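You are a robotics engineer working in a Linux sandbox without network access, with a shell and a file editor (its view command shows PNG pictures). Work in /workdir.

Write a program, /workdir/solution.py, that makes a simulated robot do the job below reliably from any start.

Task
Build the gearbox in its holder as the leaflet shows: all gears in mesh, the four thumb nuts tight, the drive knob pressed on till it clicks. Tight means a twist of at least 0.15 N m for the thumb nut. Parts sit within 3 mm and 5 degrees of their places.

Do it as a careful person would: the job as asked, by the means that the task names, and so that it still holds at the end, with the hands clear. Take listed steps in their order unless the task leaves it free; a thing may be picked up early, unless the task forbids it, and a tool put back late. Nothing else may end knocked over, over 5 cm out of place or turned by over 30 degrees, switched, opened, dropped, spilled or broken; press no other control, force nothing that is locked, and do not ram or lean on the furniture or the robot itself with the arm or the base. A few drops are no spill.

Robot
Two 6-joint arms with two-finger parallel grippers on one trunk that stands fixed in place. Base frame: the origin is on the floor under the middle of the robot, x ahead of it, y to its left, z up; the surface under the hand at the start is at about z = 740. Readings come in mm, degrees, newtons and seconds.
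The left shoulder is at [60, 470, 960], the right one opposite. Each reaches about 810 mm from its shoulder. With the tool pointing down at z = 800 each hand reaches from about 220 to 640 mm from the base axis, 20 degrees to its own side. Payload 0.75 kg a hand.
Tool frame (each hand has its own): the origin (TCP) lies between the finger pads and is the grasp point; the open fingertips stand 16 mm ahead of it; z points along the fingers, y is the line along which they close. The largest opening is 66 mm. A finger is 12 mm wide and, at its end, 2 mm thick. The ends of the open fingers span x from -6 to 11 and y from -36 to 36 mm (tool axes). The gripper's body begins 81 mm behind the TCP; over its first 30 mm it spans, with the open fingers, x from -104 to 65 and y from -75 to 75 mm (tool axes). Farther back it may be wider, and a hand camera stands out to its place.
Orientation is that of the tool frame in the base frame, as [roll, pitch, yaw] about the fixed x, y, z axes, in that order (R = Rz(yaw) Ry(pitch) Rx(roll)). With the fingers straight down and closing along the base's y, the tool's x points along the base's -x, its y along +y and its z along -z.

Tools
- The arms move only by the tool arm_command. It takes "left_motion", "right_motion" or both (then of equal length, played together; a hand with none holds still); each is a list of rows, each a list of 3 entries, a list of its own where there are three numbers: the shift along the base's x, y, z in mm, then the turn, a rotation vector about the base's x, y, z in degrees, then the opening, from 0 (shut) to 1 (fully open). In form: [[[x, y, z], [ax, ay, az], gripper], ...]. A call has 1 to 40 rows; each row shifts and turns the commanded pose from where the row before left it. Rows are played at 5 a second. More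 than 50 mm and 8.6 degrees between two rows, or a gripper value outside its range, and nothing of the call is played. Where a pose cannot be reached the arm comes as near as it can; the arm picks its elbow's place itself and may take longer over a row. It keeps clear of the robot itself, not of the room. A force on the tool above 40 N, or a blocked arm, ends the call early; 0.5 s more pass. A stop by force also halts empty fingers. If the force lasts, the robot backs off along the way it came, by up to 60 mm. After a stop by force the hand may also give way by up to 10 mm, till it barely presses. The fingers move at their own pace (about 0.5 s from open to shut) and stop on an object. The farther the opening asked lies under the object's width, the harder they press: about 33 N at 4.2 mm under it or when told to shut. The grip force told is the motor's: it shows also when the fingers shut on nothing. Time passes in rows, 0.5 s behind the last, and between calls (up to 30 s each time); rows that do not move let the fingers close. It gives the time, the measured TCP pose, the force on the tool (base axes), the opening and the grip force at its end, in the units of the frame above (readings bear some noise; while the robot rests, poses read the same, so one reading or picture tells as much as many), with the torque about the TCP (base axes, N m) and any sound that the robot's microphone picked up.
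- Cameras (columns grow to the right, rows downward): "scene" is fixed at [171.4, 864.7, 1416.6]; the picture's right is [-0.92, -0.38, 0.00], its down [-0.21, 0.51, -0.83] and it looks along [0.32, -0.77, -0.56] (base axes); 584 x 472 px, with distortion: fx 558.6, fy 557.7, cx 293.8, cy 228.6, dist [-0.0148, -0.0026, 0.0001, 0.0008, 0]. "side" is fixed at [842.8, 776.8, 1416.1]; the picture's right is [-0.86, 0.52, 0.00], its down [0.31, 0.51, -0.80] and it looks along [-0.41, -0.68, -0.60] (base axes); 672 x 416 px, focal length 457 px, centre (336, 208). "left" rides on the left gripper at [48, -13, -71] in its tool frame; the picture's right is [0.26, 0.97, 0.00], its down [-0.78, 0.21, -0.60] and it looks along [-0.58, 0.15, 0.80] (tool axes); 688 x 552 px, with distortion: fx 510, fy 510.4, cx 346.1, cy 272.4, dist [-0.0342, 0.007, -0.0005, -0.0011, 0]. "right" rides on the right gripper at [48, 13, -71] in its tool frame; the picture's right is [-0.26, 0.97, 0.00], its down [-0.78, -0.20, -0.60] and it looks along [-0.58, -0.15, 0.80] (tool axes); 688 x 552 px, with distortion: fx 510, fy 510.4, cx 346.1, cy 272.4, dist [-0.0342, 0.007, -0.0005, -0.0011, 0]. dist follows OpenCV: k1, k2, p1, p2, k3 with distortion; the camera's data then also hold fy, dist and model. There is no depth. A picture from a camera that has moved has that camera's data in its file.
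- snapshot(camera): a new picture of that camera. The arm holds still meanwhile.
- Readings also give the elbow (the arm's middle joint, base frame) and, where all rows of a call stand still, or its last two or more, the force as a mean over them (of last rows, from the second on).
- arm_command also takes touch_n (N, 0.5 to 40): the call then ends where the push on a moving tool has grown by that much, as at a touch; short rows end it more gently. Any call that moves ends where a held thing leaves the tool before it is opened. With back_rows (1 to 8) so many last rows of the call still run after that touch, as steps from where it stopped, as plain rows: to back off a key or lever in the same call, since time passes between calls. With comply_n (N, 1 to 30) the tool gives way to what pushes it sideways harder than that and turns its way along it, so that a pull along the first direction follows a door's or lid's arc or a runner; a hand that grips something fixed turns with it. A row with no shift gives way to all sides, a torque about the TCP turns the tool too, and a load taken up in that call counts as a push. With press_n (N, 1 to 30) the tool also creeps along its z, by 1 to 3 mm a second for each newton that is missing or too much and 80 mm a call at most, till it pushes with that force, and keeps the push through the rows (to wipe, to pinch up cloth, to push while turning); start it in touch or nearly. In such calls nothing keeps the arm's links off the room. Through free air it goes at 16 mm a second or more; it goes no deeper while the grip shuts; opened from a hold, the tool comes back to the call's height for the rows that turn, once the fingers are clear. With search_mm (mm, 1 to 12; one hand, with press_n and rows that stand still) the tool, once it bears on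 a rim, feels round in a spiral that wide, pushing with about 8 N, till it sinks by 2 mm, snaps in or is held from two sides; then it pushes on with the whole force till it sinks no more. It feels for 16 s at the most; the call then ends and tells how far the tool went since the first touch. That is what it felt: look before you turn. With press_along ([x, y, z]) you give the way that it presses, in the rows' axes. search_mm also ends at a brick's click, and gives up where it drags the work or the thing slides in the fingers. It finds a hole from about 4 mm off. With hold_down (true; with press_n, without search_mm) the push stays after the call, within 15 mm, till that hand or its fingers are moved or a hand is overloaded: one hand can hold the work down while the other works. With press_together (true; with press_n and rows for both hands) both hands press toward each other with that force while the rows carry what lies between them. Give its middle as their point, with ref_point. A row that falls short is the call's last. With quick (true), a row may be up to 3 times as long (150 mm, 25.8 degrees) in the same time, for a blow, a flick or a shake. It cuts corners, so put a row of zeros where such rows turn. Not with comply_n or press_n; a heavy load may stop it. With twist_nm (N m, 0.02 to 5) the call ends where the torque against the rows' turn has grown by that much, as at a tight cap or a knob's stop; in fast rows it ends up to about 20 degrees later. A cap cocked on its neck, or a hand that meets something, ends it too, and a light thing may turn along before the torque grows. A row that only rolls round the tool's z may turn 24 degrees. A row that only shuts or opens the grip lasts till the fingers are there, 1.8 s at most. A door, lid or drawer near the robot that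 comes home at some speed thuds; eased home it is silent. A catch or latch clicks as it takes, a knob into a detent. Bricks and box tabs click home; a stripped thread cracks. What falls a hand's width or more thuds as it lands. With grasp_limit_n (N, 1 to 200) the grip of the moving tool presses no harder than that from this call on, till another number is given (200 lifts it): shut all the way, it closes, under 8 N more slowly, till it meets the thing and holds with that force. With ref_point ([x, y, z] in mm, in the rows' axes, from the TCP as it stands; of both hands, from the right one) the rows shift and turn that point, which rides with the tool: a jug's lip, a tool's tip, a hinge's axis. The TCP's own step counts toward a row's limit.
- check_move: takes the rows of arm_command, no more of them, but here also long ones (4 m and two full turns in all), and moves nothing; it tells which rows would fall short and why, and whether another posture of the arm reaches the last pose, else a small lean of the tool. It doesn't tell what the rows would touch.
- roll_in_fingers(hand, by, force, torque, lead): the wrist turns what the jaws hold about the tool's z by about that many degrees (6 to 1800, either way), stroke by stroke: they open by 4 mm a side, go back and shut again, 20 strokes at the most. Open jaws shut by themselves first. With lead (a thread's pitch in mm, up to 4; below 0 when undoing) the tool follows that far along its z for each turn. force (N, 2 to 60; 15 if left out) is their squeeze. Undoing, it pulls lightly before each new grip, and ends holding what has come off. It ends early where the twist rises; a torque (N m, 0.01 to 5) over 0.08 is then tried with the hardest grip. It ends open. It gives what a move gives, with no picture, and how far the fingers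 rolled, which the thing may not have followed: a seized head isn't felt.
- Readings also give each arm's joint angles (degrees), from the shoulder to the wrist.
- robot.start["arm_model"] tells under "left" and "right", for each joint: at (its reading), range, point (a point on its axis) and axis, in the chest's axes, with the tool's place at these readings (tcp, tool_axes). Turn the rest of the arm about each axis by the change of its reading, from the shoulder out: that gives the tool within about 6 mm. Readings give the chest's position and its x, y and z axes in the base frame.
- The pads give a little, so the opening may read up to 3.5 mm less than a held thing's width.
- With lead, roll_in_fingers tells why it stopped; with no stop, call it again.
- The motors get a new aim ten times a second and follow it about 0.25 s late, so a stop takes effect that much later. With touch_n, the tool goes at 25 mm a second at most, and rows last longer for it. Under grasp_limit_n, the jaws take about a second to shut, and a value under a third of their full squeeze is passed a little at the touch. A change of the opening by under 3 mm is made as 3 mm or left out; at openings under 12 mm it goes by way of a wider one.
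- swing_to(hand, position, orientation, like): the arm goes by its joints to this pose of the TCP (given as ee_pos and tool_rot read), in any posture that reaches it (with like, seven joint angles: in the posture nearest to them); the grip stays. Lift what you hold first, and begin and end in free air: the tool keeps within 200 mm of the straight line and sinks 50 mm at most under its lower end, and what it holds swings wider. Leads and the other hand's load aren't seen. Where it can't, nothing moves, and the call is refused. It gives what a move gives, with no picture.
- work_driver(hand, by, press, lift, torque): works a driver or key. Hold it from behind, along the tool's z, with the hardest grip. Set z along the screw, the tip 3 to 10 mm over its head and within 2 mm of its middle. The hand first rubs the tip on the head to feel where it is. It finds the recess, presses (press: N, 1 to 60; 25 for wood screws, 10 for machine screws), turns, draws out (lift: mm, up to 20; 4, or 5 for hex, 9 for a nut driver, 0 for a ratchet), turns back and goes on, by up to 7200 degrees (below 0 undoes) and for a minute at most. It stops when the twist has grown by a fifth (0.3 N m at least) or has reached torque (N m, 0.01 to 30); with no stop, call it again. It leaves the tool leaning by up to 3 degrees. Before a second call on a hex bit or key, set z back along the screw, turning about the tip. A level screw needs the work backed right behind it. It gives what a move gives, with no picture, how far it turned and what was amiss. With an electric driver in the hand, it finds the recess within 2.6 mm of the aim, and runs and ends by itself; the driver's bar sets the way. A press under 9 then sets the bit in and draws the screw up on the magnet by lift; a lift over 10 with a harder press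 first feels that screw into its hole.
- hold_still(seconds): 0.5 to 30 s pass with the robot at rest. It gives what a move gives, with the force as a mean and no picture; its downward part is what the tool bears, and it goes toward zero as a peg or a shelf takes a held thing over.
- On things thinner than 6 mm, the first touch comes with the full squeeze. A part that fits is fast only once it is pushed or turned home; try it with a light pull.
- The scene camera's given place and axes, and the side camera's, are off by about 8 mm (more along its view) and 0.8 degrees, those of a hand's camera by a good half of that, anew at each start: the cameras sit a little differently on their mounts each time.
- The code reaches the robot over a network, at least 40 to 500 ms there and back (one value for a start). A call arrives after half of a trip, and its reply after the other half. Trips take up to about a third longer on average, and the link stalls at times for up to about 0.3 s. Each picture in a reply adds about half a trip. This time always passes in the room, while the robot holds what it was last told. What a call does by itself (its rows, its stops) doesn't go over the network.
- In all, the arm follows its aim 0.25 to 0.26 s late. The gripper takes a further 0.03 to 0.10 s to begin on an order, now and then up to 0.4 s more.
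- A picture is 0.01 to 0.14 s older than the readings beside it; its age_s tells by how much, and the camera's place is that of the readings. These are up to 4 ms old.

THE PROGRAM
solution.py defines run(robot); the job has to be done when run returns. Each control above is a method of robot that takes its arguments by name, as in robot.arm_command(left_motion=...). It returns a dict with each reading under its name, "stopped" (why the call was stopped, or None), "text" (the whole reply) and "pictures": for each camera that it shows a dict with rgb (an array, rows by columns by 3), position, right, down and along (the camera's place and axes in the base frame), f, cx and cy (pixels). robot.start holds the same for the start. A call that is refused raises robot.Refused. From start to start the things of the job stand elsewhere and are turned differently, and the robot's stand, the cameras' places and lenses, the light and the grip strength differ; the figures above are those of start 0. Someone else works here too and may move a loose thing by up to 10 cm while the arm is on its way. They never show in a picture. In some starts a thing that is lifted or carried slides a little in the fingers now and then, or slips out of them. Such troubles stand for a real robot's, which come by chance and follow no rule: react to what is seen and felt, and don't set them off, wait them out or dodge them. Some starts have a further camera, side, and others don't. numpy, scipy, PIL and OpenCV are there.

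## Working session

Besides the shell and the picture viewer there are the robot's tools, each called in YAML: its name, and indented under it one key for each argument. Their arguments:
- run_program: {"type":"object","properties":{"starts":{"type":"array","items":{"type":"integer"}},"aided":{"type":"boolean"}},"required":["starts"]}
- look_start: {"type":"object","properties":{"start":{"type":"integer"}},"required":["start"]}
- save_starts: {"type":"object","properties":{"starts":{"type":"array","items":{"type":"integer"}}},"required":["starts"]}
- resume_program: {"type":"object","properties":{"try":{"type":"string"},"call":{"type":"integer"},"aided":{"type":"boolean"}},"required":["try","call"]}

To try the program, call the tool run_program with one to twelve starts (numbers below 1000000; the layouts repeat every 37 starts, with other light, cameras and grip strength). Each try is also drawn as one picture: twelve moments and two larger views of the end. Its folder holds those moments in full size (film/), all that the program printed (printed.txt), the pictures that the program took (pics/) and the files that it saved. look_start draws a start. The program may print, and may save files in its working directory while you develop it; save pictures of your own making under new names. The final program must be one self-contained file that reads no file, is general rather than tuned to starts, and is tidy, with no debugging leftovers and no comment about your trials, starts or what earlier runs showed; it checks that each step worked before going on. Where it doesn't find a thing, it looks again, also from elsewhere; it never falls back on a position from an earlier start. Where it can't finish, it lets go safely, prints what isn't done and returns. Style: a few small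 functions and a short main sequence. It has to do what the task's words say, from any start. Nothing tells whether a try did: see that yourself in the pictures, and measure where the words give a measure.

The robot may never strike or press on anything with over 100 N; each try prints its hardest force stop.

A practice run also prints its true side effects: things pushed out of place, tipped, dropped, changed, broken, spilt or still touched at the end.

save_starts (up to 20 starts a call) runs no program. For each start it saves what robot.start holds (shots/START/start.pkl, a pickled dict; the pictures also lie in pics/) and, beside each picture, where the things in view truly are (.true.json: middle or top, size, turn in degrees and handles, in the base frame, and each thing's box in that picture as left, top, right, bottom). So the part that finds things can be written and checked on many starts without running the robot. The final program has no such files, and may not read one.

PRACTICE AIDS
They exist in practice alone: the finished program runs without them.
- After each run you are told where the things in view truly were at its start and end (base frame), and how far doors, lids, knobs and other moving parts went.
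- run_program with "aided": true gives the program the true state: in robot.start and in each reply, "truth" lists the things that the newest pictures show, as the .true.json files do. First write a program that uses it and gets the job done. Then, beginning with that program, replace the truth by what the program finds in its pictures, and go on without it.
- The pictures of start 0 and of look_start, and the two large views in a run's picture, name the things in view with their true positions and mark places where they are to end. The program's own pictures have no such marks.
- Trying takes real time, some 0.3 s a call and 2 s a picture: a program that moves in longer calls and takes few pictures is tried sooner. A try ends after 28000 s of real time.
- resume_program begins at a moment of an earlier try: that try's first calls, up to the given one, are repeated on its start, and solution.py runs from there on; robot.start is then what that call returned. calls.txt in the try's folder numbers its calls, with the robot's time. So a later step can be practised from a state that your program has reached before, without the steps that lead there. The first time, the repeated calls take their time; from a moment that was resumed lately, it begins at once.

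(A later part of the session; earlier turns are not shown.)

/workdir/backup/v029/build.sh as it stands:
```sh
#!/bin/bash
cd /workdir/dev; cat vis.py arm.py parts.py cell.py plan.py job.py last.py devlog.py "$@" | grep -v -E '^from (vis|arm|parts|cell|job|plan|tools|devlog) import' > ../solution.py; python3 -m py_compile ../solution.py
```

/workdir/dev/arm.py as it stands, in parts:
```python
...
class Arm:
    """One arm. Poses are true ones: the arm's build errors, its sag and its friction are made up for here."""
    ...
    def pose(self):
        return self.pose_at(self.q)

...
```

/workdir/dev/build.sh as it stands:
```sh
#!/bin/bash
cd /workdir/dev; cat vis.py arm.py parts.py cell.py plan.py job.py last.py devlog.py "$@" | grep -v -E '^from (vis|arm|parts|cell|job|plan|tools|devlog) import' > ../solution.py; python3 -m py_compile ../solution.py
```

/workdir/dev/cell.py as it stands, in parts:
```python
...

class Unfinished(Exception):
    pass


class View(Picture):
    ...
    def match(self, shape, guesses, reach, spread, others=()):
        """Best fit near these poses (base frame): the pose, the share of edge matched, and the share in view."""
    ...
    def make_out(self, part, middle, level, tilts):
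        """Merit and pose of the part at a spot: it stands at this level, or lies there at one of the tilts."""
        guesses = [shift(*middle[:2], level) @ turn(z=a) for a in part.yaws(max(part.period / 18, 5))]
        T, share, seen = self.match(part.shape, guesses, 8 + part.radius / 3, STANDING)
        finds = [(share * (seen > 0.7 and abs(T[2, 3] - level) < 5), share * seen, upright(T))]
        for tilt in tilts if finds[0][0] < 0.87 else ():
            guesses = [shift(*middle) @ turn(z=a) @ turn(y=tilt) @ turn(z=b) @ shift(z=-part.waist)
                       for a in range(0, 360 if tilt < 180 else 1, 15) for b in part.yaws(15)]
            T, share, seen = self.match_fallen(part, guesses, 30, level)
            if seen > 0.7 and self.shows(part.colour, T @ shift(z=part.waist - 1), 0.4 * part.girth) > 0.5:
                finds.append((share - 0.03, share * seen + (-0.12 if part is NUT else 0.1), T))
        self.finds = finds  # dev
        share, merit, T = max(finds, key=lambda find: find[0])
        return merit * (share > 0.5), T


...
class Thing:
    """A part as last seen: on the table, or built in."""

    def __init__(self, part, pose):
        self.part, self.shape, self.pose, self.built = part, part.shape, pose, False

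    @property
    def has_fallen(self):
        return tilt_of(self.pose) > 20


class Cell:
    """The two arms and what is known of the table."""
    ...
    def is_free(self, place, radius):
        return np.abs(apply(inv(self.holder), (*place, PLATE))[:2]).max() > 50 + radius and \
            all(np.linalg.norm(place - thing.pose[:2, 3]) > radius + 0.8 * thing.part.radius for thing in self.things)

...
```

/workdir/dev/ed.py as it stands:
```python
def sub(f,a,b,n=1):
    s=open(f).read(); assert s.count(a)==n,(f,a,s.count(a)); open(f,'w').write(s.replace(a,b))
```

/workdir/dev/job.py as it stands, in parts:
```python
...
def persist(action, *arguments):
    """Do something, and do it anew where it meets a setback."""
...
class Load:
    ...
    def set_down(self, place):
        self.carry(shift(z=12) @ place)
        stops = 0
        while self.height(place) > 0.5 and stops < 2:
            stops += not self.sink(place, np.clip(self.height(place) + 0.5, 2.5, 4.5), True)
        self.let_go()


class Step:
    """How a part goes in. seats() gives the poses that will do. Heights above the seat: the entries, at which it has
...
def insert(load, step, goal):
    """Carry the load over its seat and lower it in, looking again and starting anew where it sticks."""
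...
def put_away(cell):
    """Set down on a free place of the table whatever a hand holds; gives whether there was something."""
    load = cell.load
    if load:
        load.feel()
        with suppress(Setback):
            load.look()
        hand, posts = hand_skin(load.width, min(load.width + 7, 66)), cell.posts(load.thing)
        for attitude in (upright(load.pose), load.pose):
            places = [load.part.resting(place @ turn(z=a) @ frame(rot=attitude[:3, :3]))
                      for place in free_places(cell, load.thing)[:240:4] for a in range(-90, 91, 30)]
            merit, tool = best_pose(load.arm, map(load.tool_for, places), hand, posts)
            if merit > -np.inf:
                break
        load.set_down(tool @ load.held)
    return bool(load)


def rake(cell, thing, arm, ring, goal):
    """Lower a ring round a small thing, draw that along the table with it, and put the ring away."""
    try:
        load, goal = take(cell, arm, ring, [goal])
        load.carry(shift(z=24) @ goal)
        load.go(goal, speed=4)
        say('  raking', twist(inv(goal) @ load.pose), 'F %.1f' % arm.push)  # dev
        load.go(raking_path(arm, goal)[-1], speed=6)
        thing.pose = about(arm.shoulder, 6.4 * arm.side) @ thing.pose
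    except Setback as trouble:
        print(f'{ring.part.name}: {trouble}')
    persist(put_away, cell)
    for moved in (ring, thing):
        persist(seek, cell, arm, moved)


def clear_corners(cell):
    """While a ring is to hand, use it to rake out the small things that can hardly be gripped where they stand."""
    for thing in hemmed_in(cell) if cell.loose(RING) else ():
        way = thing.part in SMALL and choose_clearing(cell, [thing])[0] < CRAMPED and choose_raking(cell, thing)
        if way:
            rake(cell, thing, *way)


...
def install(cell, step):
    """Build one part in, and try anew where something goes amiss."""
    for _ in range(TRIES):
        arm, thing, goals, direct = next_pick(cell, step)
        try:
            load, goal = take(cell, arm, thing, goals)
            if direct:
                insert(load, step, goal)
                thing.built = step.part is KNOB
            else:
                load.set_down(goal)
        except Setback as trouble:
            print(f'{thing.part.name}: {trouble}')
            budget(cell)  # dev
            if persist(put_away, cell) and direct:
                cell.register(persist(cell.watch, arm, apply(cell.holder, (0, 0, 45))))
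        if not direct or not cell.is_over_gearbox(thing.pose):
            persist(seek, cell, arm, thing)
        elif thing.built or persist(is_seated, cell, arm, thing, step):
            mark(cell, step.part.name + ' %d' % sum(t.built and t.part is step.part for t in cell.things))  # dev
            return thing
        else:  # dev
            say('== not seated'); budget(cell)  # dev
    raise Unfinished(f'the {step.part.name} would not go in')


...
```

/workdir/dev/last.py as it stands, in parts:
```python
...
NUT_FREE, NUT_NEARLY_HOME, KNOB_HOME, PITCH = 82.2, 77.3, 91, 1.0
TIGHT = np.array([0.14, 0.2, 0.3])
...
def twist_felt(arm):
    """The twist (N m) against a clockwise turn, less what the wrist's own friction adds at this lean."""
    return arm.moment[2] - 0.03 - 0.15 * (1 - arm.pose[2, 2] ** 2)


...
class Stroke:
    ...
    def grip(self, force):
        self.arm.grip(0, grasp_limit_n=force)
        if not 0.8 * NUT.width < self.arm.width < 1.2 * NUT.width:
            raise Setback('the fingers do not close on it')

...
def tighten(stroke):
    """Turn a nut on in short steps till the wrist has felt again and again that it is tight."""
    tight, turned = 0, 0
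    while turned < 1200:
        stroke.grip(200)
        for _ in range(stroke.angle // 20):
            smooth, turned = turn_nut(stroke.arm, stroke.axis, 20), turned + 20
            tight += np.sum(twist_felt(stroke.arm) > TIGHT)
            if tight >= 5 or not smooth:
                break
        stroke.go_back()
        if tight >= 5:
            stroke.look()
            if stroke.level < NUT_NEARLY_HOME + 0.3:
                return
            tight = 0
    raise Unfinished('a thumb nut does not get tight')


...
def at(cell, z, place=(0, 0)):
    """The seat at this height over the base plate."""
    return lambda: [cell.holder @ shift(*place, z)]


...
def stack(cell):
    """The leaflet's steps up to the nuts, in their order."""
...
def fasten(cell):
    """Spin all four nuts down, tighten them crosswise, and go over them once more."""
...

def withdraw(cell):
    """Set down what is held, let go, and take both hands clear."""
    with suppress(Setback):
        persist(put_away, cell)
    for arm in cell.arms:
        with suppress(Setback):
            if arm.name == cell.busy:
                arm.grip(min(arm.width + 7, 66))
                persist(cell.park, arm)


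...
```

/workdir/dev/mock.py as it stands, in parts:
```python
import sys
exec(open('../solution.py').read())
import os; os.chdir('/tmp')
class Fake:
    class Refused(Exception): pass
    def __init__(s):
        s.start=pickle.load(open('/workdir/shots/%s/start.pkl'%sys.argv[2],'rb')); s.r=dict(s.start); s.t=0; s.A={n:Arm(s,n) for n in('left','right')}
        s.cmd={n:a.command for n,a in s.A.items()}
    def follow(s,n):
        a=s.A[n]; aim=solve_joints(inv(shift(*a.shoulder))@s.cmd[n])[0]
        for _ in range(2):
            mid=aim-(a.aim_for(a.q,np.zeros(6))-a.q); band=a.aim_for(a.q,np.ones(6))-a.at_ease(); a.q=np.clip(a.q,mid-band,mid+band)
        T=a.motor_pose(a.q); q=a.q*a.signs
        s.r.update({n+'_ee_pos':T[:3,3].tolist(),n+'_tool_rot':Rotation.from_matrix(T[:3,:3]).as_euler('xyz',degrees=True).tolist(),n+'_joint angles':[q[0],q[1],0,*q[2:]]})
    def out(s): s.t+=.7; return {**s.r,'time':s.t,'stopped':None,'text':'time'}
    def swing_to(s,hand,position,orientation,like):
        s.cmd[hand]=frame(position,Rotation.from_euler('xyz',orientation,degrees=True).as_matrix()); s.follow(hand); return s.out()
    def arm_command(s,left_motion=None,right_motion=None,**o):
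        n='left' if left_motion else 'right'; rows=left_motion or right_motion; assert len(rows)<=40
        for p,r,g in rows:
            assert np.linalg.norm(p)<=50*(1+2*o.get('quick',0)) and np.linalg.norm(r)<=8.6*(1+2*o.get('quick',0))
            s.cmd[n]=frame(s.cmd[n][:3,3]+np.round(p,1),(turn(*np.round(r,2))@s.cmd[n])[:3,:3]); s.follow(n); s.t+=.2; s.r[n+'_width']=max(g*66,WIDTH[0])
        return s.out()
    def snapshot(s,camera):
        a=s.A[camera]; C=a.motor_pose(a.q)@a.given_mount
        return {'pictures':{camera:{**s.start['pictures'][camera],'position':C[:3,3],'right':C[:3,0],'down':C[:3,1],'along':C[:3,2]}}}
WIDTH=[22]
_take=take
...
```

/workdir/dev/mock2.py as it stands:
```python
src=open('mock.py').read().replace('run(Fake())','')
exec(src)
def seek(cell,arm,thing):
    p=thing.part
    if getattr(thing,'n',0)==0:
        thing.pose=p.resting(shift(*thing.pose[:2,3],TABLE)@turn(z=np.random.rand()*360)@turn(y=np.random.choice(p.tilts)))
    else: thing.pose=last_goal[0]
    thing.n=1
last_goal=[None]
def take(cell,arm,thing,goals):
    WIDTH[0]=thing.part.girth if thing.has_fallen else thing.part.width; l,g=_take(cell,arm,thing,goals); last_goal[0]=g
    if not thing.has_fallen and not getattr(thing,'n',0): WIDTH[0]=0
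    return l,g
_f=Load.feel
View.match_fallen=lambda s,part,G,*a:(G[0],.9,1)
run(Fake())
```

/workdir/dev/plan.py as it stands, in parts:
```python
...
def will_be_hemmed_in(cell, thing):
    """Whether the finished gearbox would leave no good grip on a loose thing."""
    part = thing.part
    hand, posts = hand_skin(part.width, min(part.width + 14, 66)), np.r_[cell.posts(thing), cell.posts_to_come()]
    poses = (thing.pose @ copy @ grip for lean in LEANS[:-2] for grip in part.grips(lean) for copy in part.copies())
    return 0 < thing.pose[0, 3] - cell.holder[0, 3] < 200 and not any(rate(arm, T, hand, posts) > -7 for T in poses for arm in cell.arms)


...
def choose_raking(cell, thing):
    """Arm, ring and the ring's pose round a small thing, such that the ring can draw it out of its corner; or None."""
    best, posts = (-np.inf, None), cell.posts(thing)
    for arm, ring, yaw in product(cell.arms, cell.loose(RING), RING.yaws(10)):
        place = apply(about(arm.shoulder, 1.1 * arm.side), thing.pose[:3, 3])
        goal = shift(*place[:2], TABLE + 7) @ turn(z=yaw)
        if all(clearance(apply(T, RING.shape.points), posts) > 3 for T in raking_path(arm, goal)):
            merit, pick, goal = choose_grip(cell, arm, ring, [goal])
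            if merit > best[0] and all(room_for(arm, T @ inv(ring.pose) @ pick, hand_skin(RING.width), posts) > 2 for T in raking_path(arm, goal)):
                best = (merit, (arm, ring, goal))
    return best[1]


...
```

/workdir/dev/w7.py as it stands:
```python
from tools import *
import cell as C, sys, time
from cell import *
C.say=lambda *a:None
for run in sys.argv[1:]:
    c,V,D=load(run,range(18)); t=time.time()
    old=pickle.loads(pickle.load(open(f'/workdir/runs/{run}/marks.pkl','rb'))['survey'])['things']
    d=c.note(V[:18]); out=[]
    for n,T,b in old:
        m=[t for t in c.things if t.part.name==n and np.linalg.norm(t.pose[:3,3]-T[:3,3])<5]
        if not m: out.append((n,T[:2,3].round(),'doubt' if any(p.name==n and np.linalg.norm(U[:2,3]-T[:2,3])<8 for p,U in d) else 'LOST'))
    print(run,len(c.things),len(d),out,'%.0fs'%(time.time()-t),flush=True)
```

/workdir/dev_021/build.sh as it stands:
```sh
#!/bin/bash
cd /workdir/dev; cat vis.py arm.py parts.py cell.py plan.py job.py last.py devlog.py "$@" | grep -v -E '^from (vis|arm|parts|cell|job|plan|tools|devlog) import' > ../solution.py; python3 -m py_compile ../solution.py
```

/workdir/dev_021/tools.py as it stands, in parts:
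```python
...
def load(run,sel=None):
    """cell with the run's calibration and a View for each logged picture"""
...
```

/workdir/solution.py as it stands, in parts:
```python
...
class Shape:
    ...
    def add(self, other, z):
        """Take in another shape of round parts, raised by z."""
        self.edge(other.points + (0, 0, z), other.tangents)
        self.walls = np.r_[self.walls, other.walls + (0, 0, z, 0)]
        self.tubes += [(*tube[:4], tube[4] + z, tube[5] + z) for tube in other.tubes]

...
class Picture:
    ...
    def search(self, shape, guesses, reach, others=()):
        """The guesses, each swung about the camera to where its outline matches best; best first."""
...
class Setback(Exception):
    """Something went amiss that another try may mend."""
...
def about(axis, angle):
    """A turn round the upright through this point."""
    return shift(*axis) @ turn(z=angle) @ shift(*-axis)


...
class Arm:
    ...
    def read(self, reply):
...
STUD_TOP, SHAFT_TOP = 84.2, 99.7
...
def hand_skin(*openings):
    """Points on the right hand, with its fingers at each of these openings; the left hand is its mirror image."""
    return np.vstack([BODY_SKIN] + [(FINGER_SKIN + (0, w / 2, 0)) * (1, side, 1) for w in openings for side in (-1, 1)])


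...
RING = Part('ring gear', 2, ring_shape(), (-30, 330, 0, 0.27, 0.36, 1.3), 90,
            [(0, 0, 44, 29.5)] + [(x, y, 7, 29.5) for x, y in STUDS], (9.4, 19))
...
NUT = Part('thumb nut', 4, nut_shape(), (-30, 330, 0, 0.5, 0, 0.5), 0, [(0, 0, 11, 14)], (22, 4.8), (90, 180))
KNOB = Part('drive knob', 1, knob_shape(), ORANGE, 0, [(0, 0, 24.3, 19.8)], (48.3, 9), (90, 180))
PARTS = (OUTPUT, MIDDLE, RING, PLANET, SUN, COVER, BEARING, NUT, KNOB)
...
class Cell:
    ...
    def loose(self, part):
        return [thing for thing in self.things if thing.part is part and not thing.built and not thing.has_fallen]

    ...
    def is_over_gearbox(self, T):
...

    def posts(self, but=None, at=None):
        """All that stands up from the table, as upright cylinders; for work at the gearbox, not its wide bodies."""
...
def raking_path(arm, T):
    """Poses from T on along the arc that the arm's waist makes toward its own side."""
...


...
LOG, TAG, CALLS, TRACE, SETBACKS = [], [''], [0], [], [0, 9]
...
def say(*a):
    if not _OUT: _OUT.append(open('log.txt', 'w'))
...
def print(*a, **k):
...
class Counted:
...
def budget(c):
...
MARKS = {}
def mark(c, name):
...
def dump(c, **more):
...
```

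```bash
cd /workdir/dev; cat > e_.py <<'EOF'
from ed import sub
sub('cell.py', """    \"\"\"A part as last seen: on the table, or built in.\"\"\"

    def __init__(self, part, pose):
        self.part, self.shape, self.pose, self.built = part, part.shape, pose, False
""", """    \"\"\"A part as last seen: on the table, or built in.\"\"\"

    def __init__(self, part, pose):
        self.part, self.shape, self.pose, self.built, self.tight = part, part.shape, pose, False, False
""")
sub('cell.py', """class Unfinished(Exception):
    pass
""", """class Unfinished(Exception):
    \"\"\"The job cannot be carried on.\"\"\"
""")
sub('cell.py', "        self.finds = finds  # dev\n", "")
sub('last.py', """    tight, turned = 0, 0
    while turned < 1200:""", """    tight, turned, most = 0, 0, 0
    while turned < 1200:""")
sub('last.py', """            tight += np.sum(twist_felt(stroke.arm) > TIGHT)
""", """            tight, most = tight + np.sum(twist_felt(stroke.arm) > TIGHT), max(most, twist_felt(stroke.arm))
""")
sub('last.py', """            if stroke.level < NUT_NEARLY_HOME + 0.3:
                return
            tight = 0
""", """            stroke.nut.tight = stroke.level < NUT_NEARLY_HOME + 0.3
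            if stroke.nut.tight:
                print(f'{NUT.name}: tight, with up to {most:.2f} N m')
                return
            tight, most = 0, 0
""")
sub('job.py', """            mark(cell, step.part.name + ' %d' % sum(t.built and t.part is step.part for t in cell.things))  # dev
            return thing
        else:  # dev
            say('== not seated'); budget(cell)  # dev
""", """            mark(cell, step.part.name + ' %d' % sum(t.built and t.part is step.part for t in cell.things))  # dev
            print(f'{step.part.name}: in place')
            return thing
""")
sub('job.py', """            if merit > -np.inf:
                break
        load.set_down(tool @ load.held)
    return bool(load)
""", """            if merit > -np.inf:
                load.set_down(tool @ load.held)
                return True
        raise Setback('there is no place to set it down')
    return False
""")
sub('job.py', """        thing.pose = about(arm.shoulder, 6.4 * arm.side) @ thing.pose
""", """        thing.pose = raking_path(arm, thing.pose)[-2]
""")
s=open('last.py').read()
s=s[:s.index('def withdraw')]+'''def press_on_knob(cell):
    install(cell, Step(KNOB, at(cell, KNOB_HOME), core=[SHAFT_TOP - KNOB_HOME], firm=4.5, floor=0.5, finish=press_home))


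def left_to_do(cell):
    counts = [(f'put in {part.name}', part.count - sum(thing.built for thing in cell.things if thing.part is part)) for part in PARTS]
    counts.insert(-1, (f'tighten {NUT.name}', NUT.count - sum(thing.tight for thing in cell.things)))
    return ', '.join(f'{task} ({count})' for task, count in counts if count)


def withdraw(cell):
    """Set down what is held, let go, and take both hands clear."""
    with suppress(Exception):
        persist(put_away, cell)
    for arm in cell.arms:
        with suppress(Setback, arm.robot.Refused):
            if arm.name == cell.busy:
                arm.grip(min(arm.width + 7, 66))
                persist(cell.park, arm)


def run(robot):
    robot = Counted(robot)  # dev
    cell = Cell(robot)
    try:
        persist(survey, cell)
        for step in stack(cell):
            clear_corners(cell)
            install(cell, step)
        fasten(cell)
        press_on_knob(cell)
        print('The gearbox is built.')
    except Exception as trouble:
        import traceback; say(traceback.format_exc())  # dev
        print(f'Stopped: {trouble}. Not done: {left_to_do(cell)}.')
    dump(cell)  # dev
    withdraw(cell)
    print('== end', SETBACKS[0], 'setbacks;', [k for k in MARKS if 'setb' not in k][-1])  # dev
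'''
open('last.py','w').write(s)
EOF
python3 e_.py
cat > tidy.py <<'EOF'
import re
DOC = '''"""Builds the planetary gearbox in its holder, in the order of the leaflet.

The hand cameras find the holder and the parts by fitting their edges, and views of the holder from many sides give
the errors of the arms. Each part is picked, looked at in the fingers, felt down into its seat and looked at again
there. The thumb nuts are spun down and tightened crosswise, and the drive knob is pressed on till it clicks.

Lengths are in mm and angles in degrees. Poses are 4 x 4 matrices, in the base frame unless said otherwise.
"""
'''
TITLES = dict(vis='Poses, and shapes fitted to pictures', arm='The arms', parts='The parts and the hand', cell='Finding things on the table',
              plan='Choosing grips and ways', job='Putting parts in', last='Nuts, knob and the main sequence')
out = DOC
for name, title in TITLES.items():
    lines = [l for l in open(name + '.py').read().split('\n') if not l.endswith('# dev') and not re.match(r'from (vis|arm|parts|cell|job|plan) import', l)]
    text = '\n'.join(lines).strip('\n')
    head = f'# ---- {title} ----\n\n'
    if name == 'vis':
        imports, rest = text.split('\n\n\n', 1)
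        out += imports + '\n\n\n' + head + rest + '\n'
    else:
        out += '\n\n' + head + text + '\n'
open('../solution.py', 'w').write(out)
EOF
cat > lint.py <<'EOF'
import ast, builtins, symtable, sys, re
src = open('../solution.py').read(); top = symtable.symtable(src, 's', 'exec')
defined = {s.get_name() for s in top.get_symbols() if s.is_assigned() or s.is_imported() or s.is_namespace()}
used = set()
def walk(t):
    for s in t.get_symbols():
        if s.is_global() and s.is_referenced():
            used.add(s.get_name())
            if s.get_name() not in defined and not hasattr(builtins, s.get_name()): print('undefined', s.get_name(), t.get_name())
        if t.get_type() == 'function' and s.is_local() and not s.is_referenced() and s.get_name() not in ('_', 'self', '.0'):
            if not any(s.get_name() in [x.get_name() for x in c.get_symbols() if x.is_free()] for c in t.get_children()): print('unused local', t.get_name(), s.get_name())
    for c in t.get_children(): walk(c)
walk(top)
print('unused globals', defined - used)
tree = ast.parse(src); attrs = {n.attr for n in ast.walk(tree) if isinstance(n, ast.Attribute) and isinstance(n.ctx, ast.Load)}
print('unused methods', [f.name for c in tree.body if isinstance(c, ast.ClassDef) for f in c.body if isinstance(f, ast.FunctionDef) and f.name not in attrs and f.name != '__init__'])
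print('unread attrs', {n.attr for n in ast.walk(tree) if isinstance(n, ast.Attribute) and isinstance(n.ctx, ast.Store)} - attrs)
print('lines', src.count('\n'), 'longest', max(map(len, src.split('\n'))), [i + 1 for i, l in enumerate(src.split('\n')) if len(l) > 140])
print([l for l in src.split('\n') if '#' in l or re.search(r'\bopen\(|pickle|say\(|LOG', l)])
EOF
python3 tidy.py; python3 lint.py
```

```text
unused local box hx
unused local box hy
unused local box z0
unused local box z1
unused local box x
unused local box y
unused local slopes gx
unused local slopes gy
unused local slopes maps
unused local search P
unused local fit about
unused local gravity pulls
unused local move speed
unused local grips tool
unused local corner_grips aside
unused local corner_grips tool
unused local match spread
unused local make_out middle
unused local blobs least
unused local blobs labels
unused local blobs stats
unused local spot_holder x
unused local spot_holder y
unused local spot_holder yaw
unused local loose part
unused local note known
unused local posts inside
unused local around thing
unused local around T
unused local best_stroke arm
unused local best_stroke hand
unused local best_stroke posts
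unused local tools heading
unused local hemmed_in cell
unused local choose_clearing stop
unused local raking_path arm
unused local raking_path T
unused local choose_way place
unused local see cell
unused local see view
unused local see reach
unused local see spread
unused local see turns
unused local put_away attitude
unused local sun_seats z
unused local survey swing
unused local turn_nut axis
unused local turn_nut start
unused local __init__ hand
unused local __init__ posts
unused local __init__ lean
unused globals {'run'}
unused methods []
unread attrs set()
lines 2029 longest 147 [490, 1346, 1373]
['# ---- Poses, and shapes fitted to pictures ----', '# ---- The arms ----', "# Degrees by which each joint's aim has to lead it: always, per N m of load, in moving, and per N m in moving.", '        if np.abs(self.aim - self.q).max() > (6 if settle else 12):  # it fell short, and the robot has cut the command', '        creep = turn(z=self.q[0])[:2, 0]  # a tool that bears down creeps away from the shoulder', '# ---- The parts and the hand ----', '# ---- Finding things on the table ----', "        if part is NUT:  # as dark as the holder's base", '# ---- Choosing grips and ways ----', '# ---- Putting parts in ----', '        if before - self.height(goal) > 0.9:  # or was it only pushed askew in the fingers?', '# ---- Nuts, knob and the main sequence ----']
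```

```bash
cd /workdir/dev; for n in 490 1346 1373; do sed -n ${n}p ../solution.py; done; head -5 w7.py; head -3 mock2.py; grep -n "self.core.shape\b" cell.py | head -2
```

```text
                self.read(self.robot.swing_to(hand=self.name, position=position.tolist(), orientation=orientation.tolist(), like=self.angles))
    return [thing for part in PARTS for thing in cell.loose(part) if not cell.is_over_gearbox(thing.pose) and will_be_hemmed_in(cell, thing)]
            if merit > best[0] and all(room_for(arm, T @ inv(ring.pose) @ pick, hand_skin(RING.width), posts) > 2 for T in raking_path(arm, goal)):
from tools import *
import cell as C, sys, time
from cell import *
C.say=lambda *a:None
for run in sys.argv[1:]:
src=open('mock.py').read().replace('run(Fake())','')
exec(src)
def seek(cell,arm,thing):
334:            T, share, _ = view.fit(self.core.shape, C @ self.core.pose, spread, others, (10, 8, 6, 4, 3, 2, 2))
335:            say('  core', twist(inv(self.core.pose) @ inv(C) @ T), twist(inv(self.holder) @ inv(C) @ T), 'share %.2f' % share, len(view.outline(self.core.shape, T, others)[0]))  # dev
```

```bash
cd /workdir/dev; cat > e_.py <<'EOF'
from ed import sub
sub('arm.py', """                self.read(self.robot.swing_to(hand=self.name, position=position.tolist(), orientation=orientation.tolist(), like=self.angles))
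""", """                self.read(self.robot.swing_to(hand=self.name, position=position.tolist(), orientation=orientation.tolist(),
                                              like=self.angles))
""")
sub('plan.py', """    return [thing for part in PARTS for thing in cell.loose(part) if not cell.is_over_gearbox(thing.pose) and will_be_hemmed_in(cell, thing)]
""", """    return [thing for part in PARTS for thing in cell.loose(part)
            if not cell.is_over_gearbox(thing.pose) and will_be_hemmed_in(cell, thing)]
""")
sub('plan.py', """    best, posts = (-np.inf, None), cell.posts(thing)
""", """    best, hand, posts = (-np.inf, None), hand_skin(RING.width), cell.posts(thing)
""")
sub('plan.py', """pick, hand_skin(RING.width), posts) > 2""", """pick, hand, posts) > 2""")
EOF
python3 e_.py; python3 tidy.py; python3 lint.py | grep -v 'unused local' | head -5
# mock runs of the tidy file itself: the restore helper is loaded beside it
sed "s#exec(open('../solution.py').read())#exec(open('../solution.py').read()); exec(open('devlog.py').read())#" mock.py > mockt.py
cat > mockt2.py <<'EOF'
src=open('mockt.py').read().replace('run(Fake())','')
exec(src)
def seek(cell,arm,thing): print('seek',thing.part.name,thing.pose[:3,3])
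run(Fake())
EOF
cat > surv_t.py <<'EOF'
# the tidy survey on the recorded pictures of a try
import sys, pickle
exec(open('../solution.py').read())
src=open('mockt.py').read()
exec(src[src.index('class Fake'):src.index('WIDTH=[22]')]); WIDTH=[0]
log=iter(pickle.load(open('/workdir/runs/%s/log.pkl'%sys.argv[1],'rb'))['log'])
def look(self):
    l=next(log); assert l['cam']==self.name; self.q=l['q']; self.width=l['width']
    return {**l['pic'],'rgb':cv2.imdecode(l['pic']['rgb'],1)}
Arm.look=look
def stack(c):
    print(c.holder[:3,3],[(t.part.name[:3],t.pose[:2,3].round().tolist()) for t in c.things]); raise Unfinished('test')
run(Fake())
EOF
(timeout 500 python3 mockt.py 025_start22 22 2>&1 | tail -40 | tr '\n' ';' > /tmp/m1.txt &  timeout 500 python3 mockt2.py 029_start73 22 2>&1 | tail -50 | tr '\n' ';' > /tmp/m2.txt & timeout 500 python3 surv_t.py 029_start73 22 > /tmp/m3.txt 2>&1; wait); cat /tmp/m1.txt; echo; echo; cat /tmp/m2.txt; echo; echo; tail /tmp/m3.txt
```

```text
unused globals {'run'}
unused methods []
unread attrs set()
lines 2031 longest 138 []
['# ---- Poses, and shapes fitted to pictures ----', '# ---- The arms ----', "# Degrees by which each joint's aim has to lead it: always, per N m of load, in moving, and per N m in moving.", '        if np.abs(self.aim - self.q).max() > (6 if settle else 12):  # it fell short, and the robot has cut the command', '        creep = turn(z=self.q[0])[:2, 0]  # a tool that bears down creeps away from the shoulder', '# ---- The parts and the hand ----', '# ---- Finding things on the table ----', "        if part is NUT:  # as dark as the holder's base", '# ---- Choosing grips and ways ----', '# ---- Putting parts in ----', '        if before - self.height(goal) > 0.9:  # or was it only pushed askew in the fingers?', '#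 ---- Nuts, knob and the main sequence ----']
output carrier: in place;ring gear: in place;planet gear: in place;planet gear: in place;planet gear: in place;middle carrier: in place;ring gear: in place;planet gear: in place;planet gear: in place;planet gear: in place;sun gear: in place;cover: in place;ball bearing: in place;thumb nut: in place;thumb nut: in place;thumb nut: it lies badly in the fingers;thumb nut: in place;thumb nut: in place;thumb nut: tight, with up to 0.30 N m;thumb nut: tight, with up to 0.30 N m;thumb nut: tight, with up to 0.30 N m;thumb nut: tight, with up to 0.30 N m;thumb nut: tight, with up to 0.30 N m;thumb nut: tight, with up to 0.30 N m;thumb nut: tight, with up to 0.30 N m;thumb nut: tight, with up to 0.30 N m;drive knob: in place;The gearbox is built.;

seek ring gear [604.97 195.13 737.64];seek planet gear [686.05  95.74 739.92];seek planet gear [ 322.12 -179.08  738.26];output carrier: in place;ring gear: in place;planet gear: in place;planet gear: in place;planet gear: in place;middle carrier: in place;ring gear: in place;planet gear: in place;planet gear: in place;seek planet gear [322.51  -0.   738.69];planet gear: in place;sun gear: in place;cover: in place;ball bearing: in place;thumb nut: in place;seek thumb nut [320.55   0.57 739.51];thumb nut: in place;thumb nut: in place;seek thumb nut [320.54   0.81 739.73];thumb nut: in place;thumb nut: tight, with up to 0.30 N m;thumb nut: tight, with up to 0.00 N m;thumb nut: tight, with up to 0.30 N m;thumb nut: tight, with up to 0.30 N m;thumb nut: tight, with up to 0.30 N m;thumb nut: tight, with up to 0.30 N m;thumb nut: tight, with up to 0.30 N m;thumb nut: tight, with up to 0.00 N m;drive knob: in place;The gearbox is built.;

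[532.29944256  45.56609338 754.2       ] [('out', [357.0, 342.0]), ('mid', [476.0, 304.0]), ('rin', [503.0, 467.0]), ('rin', [606.0, 319.0]), ('pla', [643.0, -51.0]), ('pla', [335.0, 178.0]), ('pla', [318.0, 87.0]), ('pla', [395.0, -93.0]), ('pla', [511.0, -377.0]), ('pla', [643.0, 32.0]), ('sun', [451.0, 163.0]), ('cov', [630.0, -203.0]), ('bal', [496.0, -264.0]), ('thu', [440.0, -35.0]), ('thu', [556.0, -109.0]), ('thu', [474.0, -184.0]), ('thu', [431.0, -220.0]), ('dri', [411.0, -296.0])]
Stopped: test. Not done: put in output carrier (1), put in middle carrier (1), put in ring gear (2), put in planet gear (6), put in sun gear (1), put in cover (1), put in ball bearing (1), put in thumb nut (4), tighten thumb nut (4), put in drive knob (1).
```

```bash
cd /workdir; mkdir -p backup/v033 && cp dev/*.py dev/build.sh backup/v033/ && cp solution.py backup/v033/solution_tidy.py; md5sum solution.py; head -20 solution.py; tail -48 solution.py
```

```text
92e8f44ba1888148ddde34b9ee402727  solution.py
"""Builds the planetary gearbox in its holder, in the order of the leaflet.

The hand cameras find the holder and the parts by fitting their edges, and views of the holder from many sides give
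the errors of the arms. Each part is picked, looked at in the fingers, felt down into its seat and looked at again
there. The thumb nuts are spun down and tightened crosswise, and the drive knob is pressed on till it clicks.

Lengths are in mm and angles in degrees. Poses are 4 x 4 matrices, in the base frame unless said otherwise.
"""
from contextlib import suppress
from itertools import product

import cv2
import numpy as np
from scipy.spatial import ConvexHull
from scipy.spatial.transform import Rotation


# ---- Poses, and shapes fitted to pictures ----

def frame(pos=(0, 0, 0), rot=None):
        except Setback as trouble:
            print(f'{NUT.name}: {trouble}')
            if not persist(is_seated, cell, stroke.arm, nut, step):
                nut = install(cell, step)
    raise Unfinished('a thumb nut does not run down its thread')


def fasten(cell):
    """Spin all four nuts down, tighten them crosswise, and go over them once more."""
    nuts = [screw_on(cell, stud).nut for stud in CROSSWISE]
    for nut, stud in 2 * list(zip(nuts, CROSSWISE))[::-1]:
        persist(Stroke(cell, nut, stud).do, tighten)


def press_on_knob(cell):
    install(cell, Step(KNOB, at(cell, KNOB_HOME), core=[SHAFT_TOP - KNOB_HOME], firm=4.5, floor=0.5, finish=press_home))


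def left_to_do(cell):
    counts = [(f'put in {part.name}', part.count - sum(thing.built for thing in cell.things if thing.part is part)) for part in PARTS]
    counts.insert(-1, (f'tighten {NUT.name}', NUT.count - sum(thing.tight for thing in cell.things)))
    return ', '.join(f'{task} ({count})' for task, count in counts if count)


def withdraw(cell):
    """Set down what is held, let go, and take both hands clear."""
    with suppress(Exception):
        persist(put_away, cell)
    for arm in cell.arms:
        with suppress(Setback, arm.robot.Refused):
            if arm.name == cell.busy:
                arm.grip(min(arm.width + 7, 66))
                persist(cell.park, arm)


def run(robot):
    cell = Cell(robot)
    try:
        persist(survey, cell)
        for step in stack(cell):
            clear_corners(cell)
            install(cell, step)
        fasten(cell)
        press_on_knob(cell)
        print('The gearbox is built.')
    except Exception as trouble:
        print(f'Stopped: {trouble}. Not done: {left_to_do(cell)}.')
    withdraw(cell)
```

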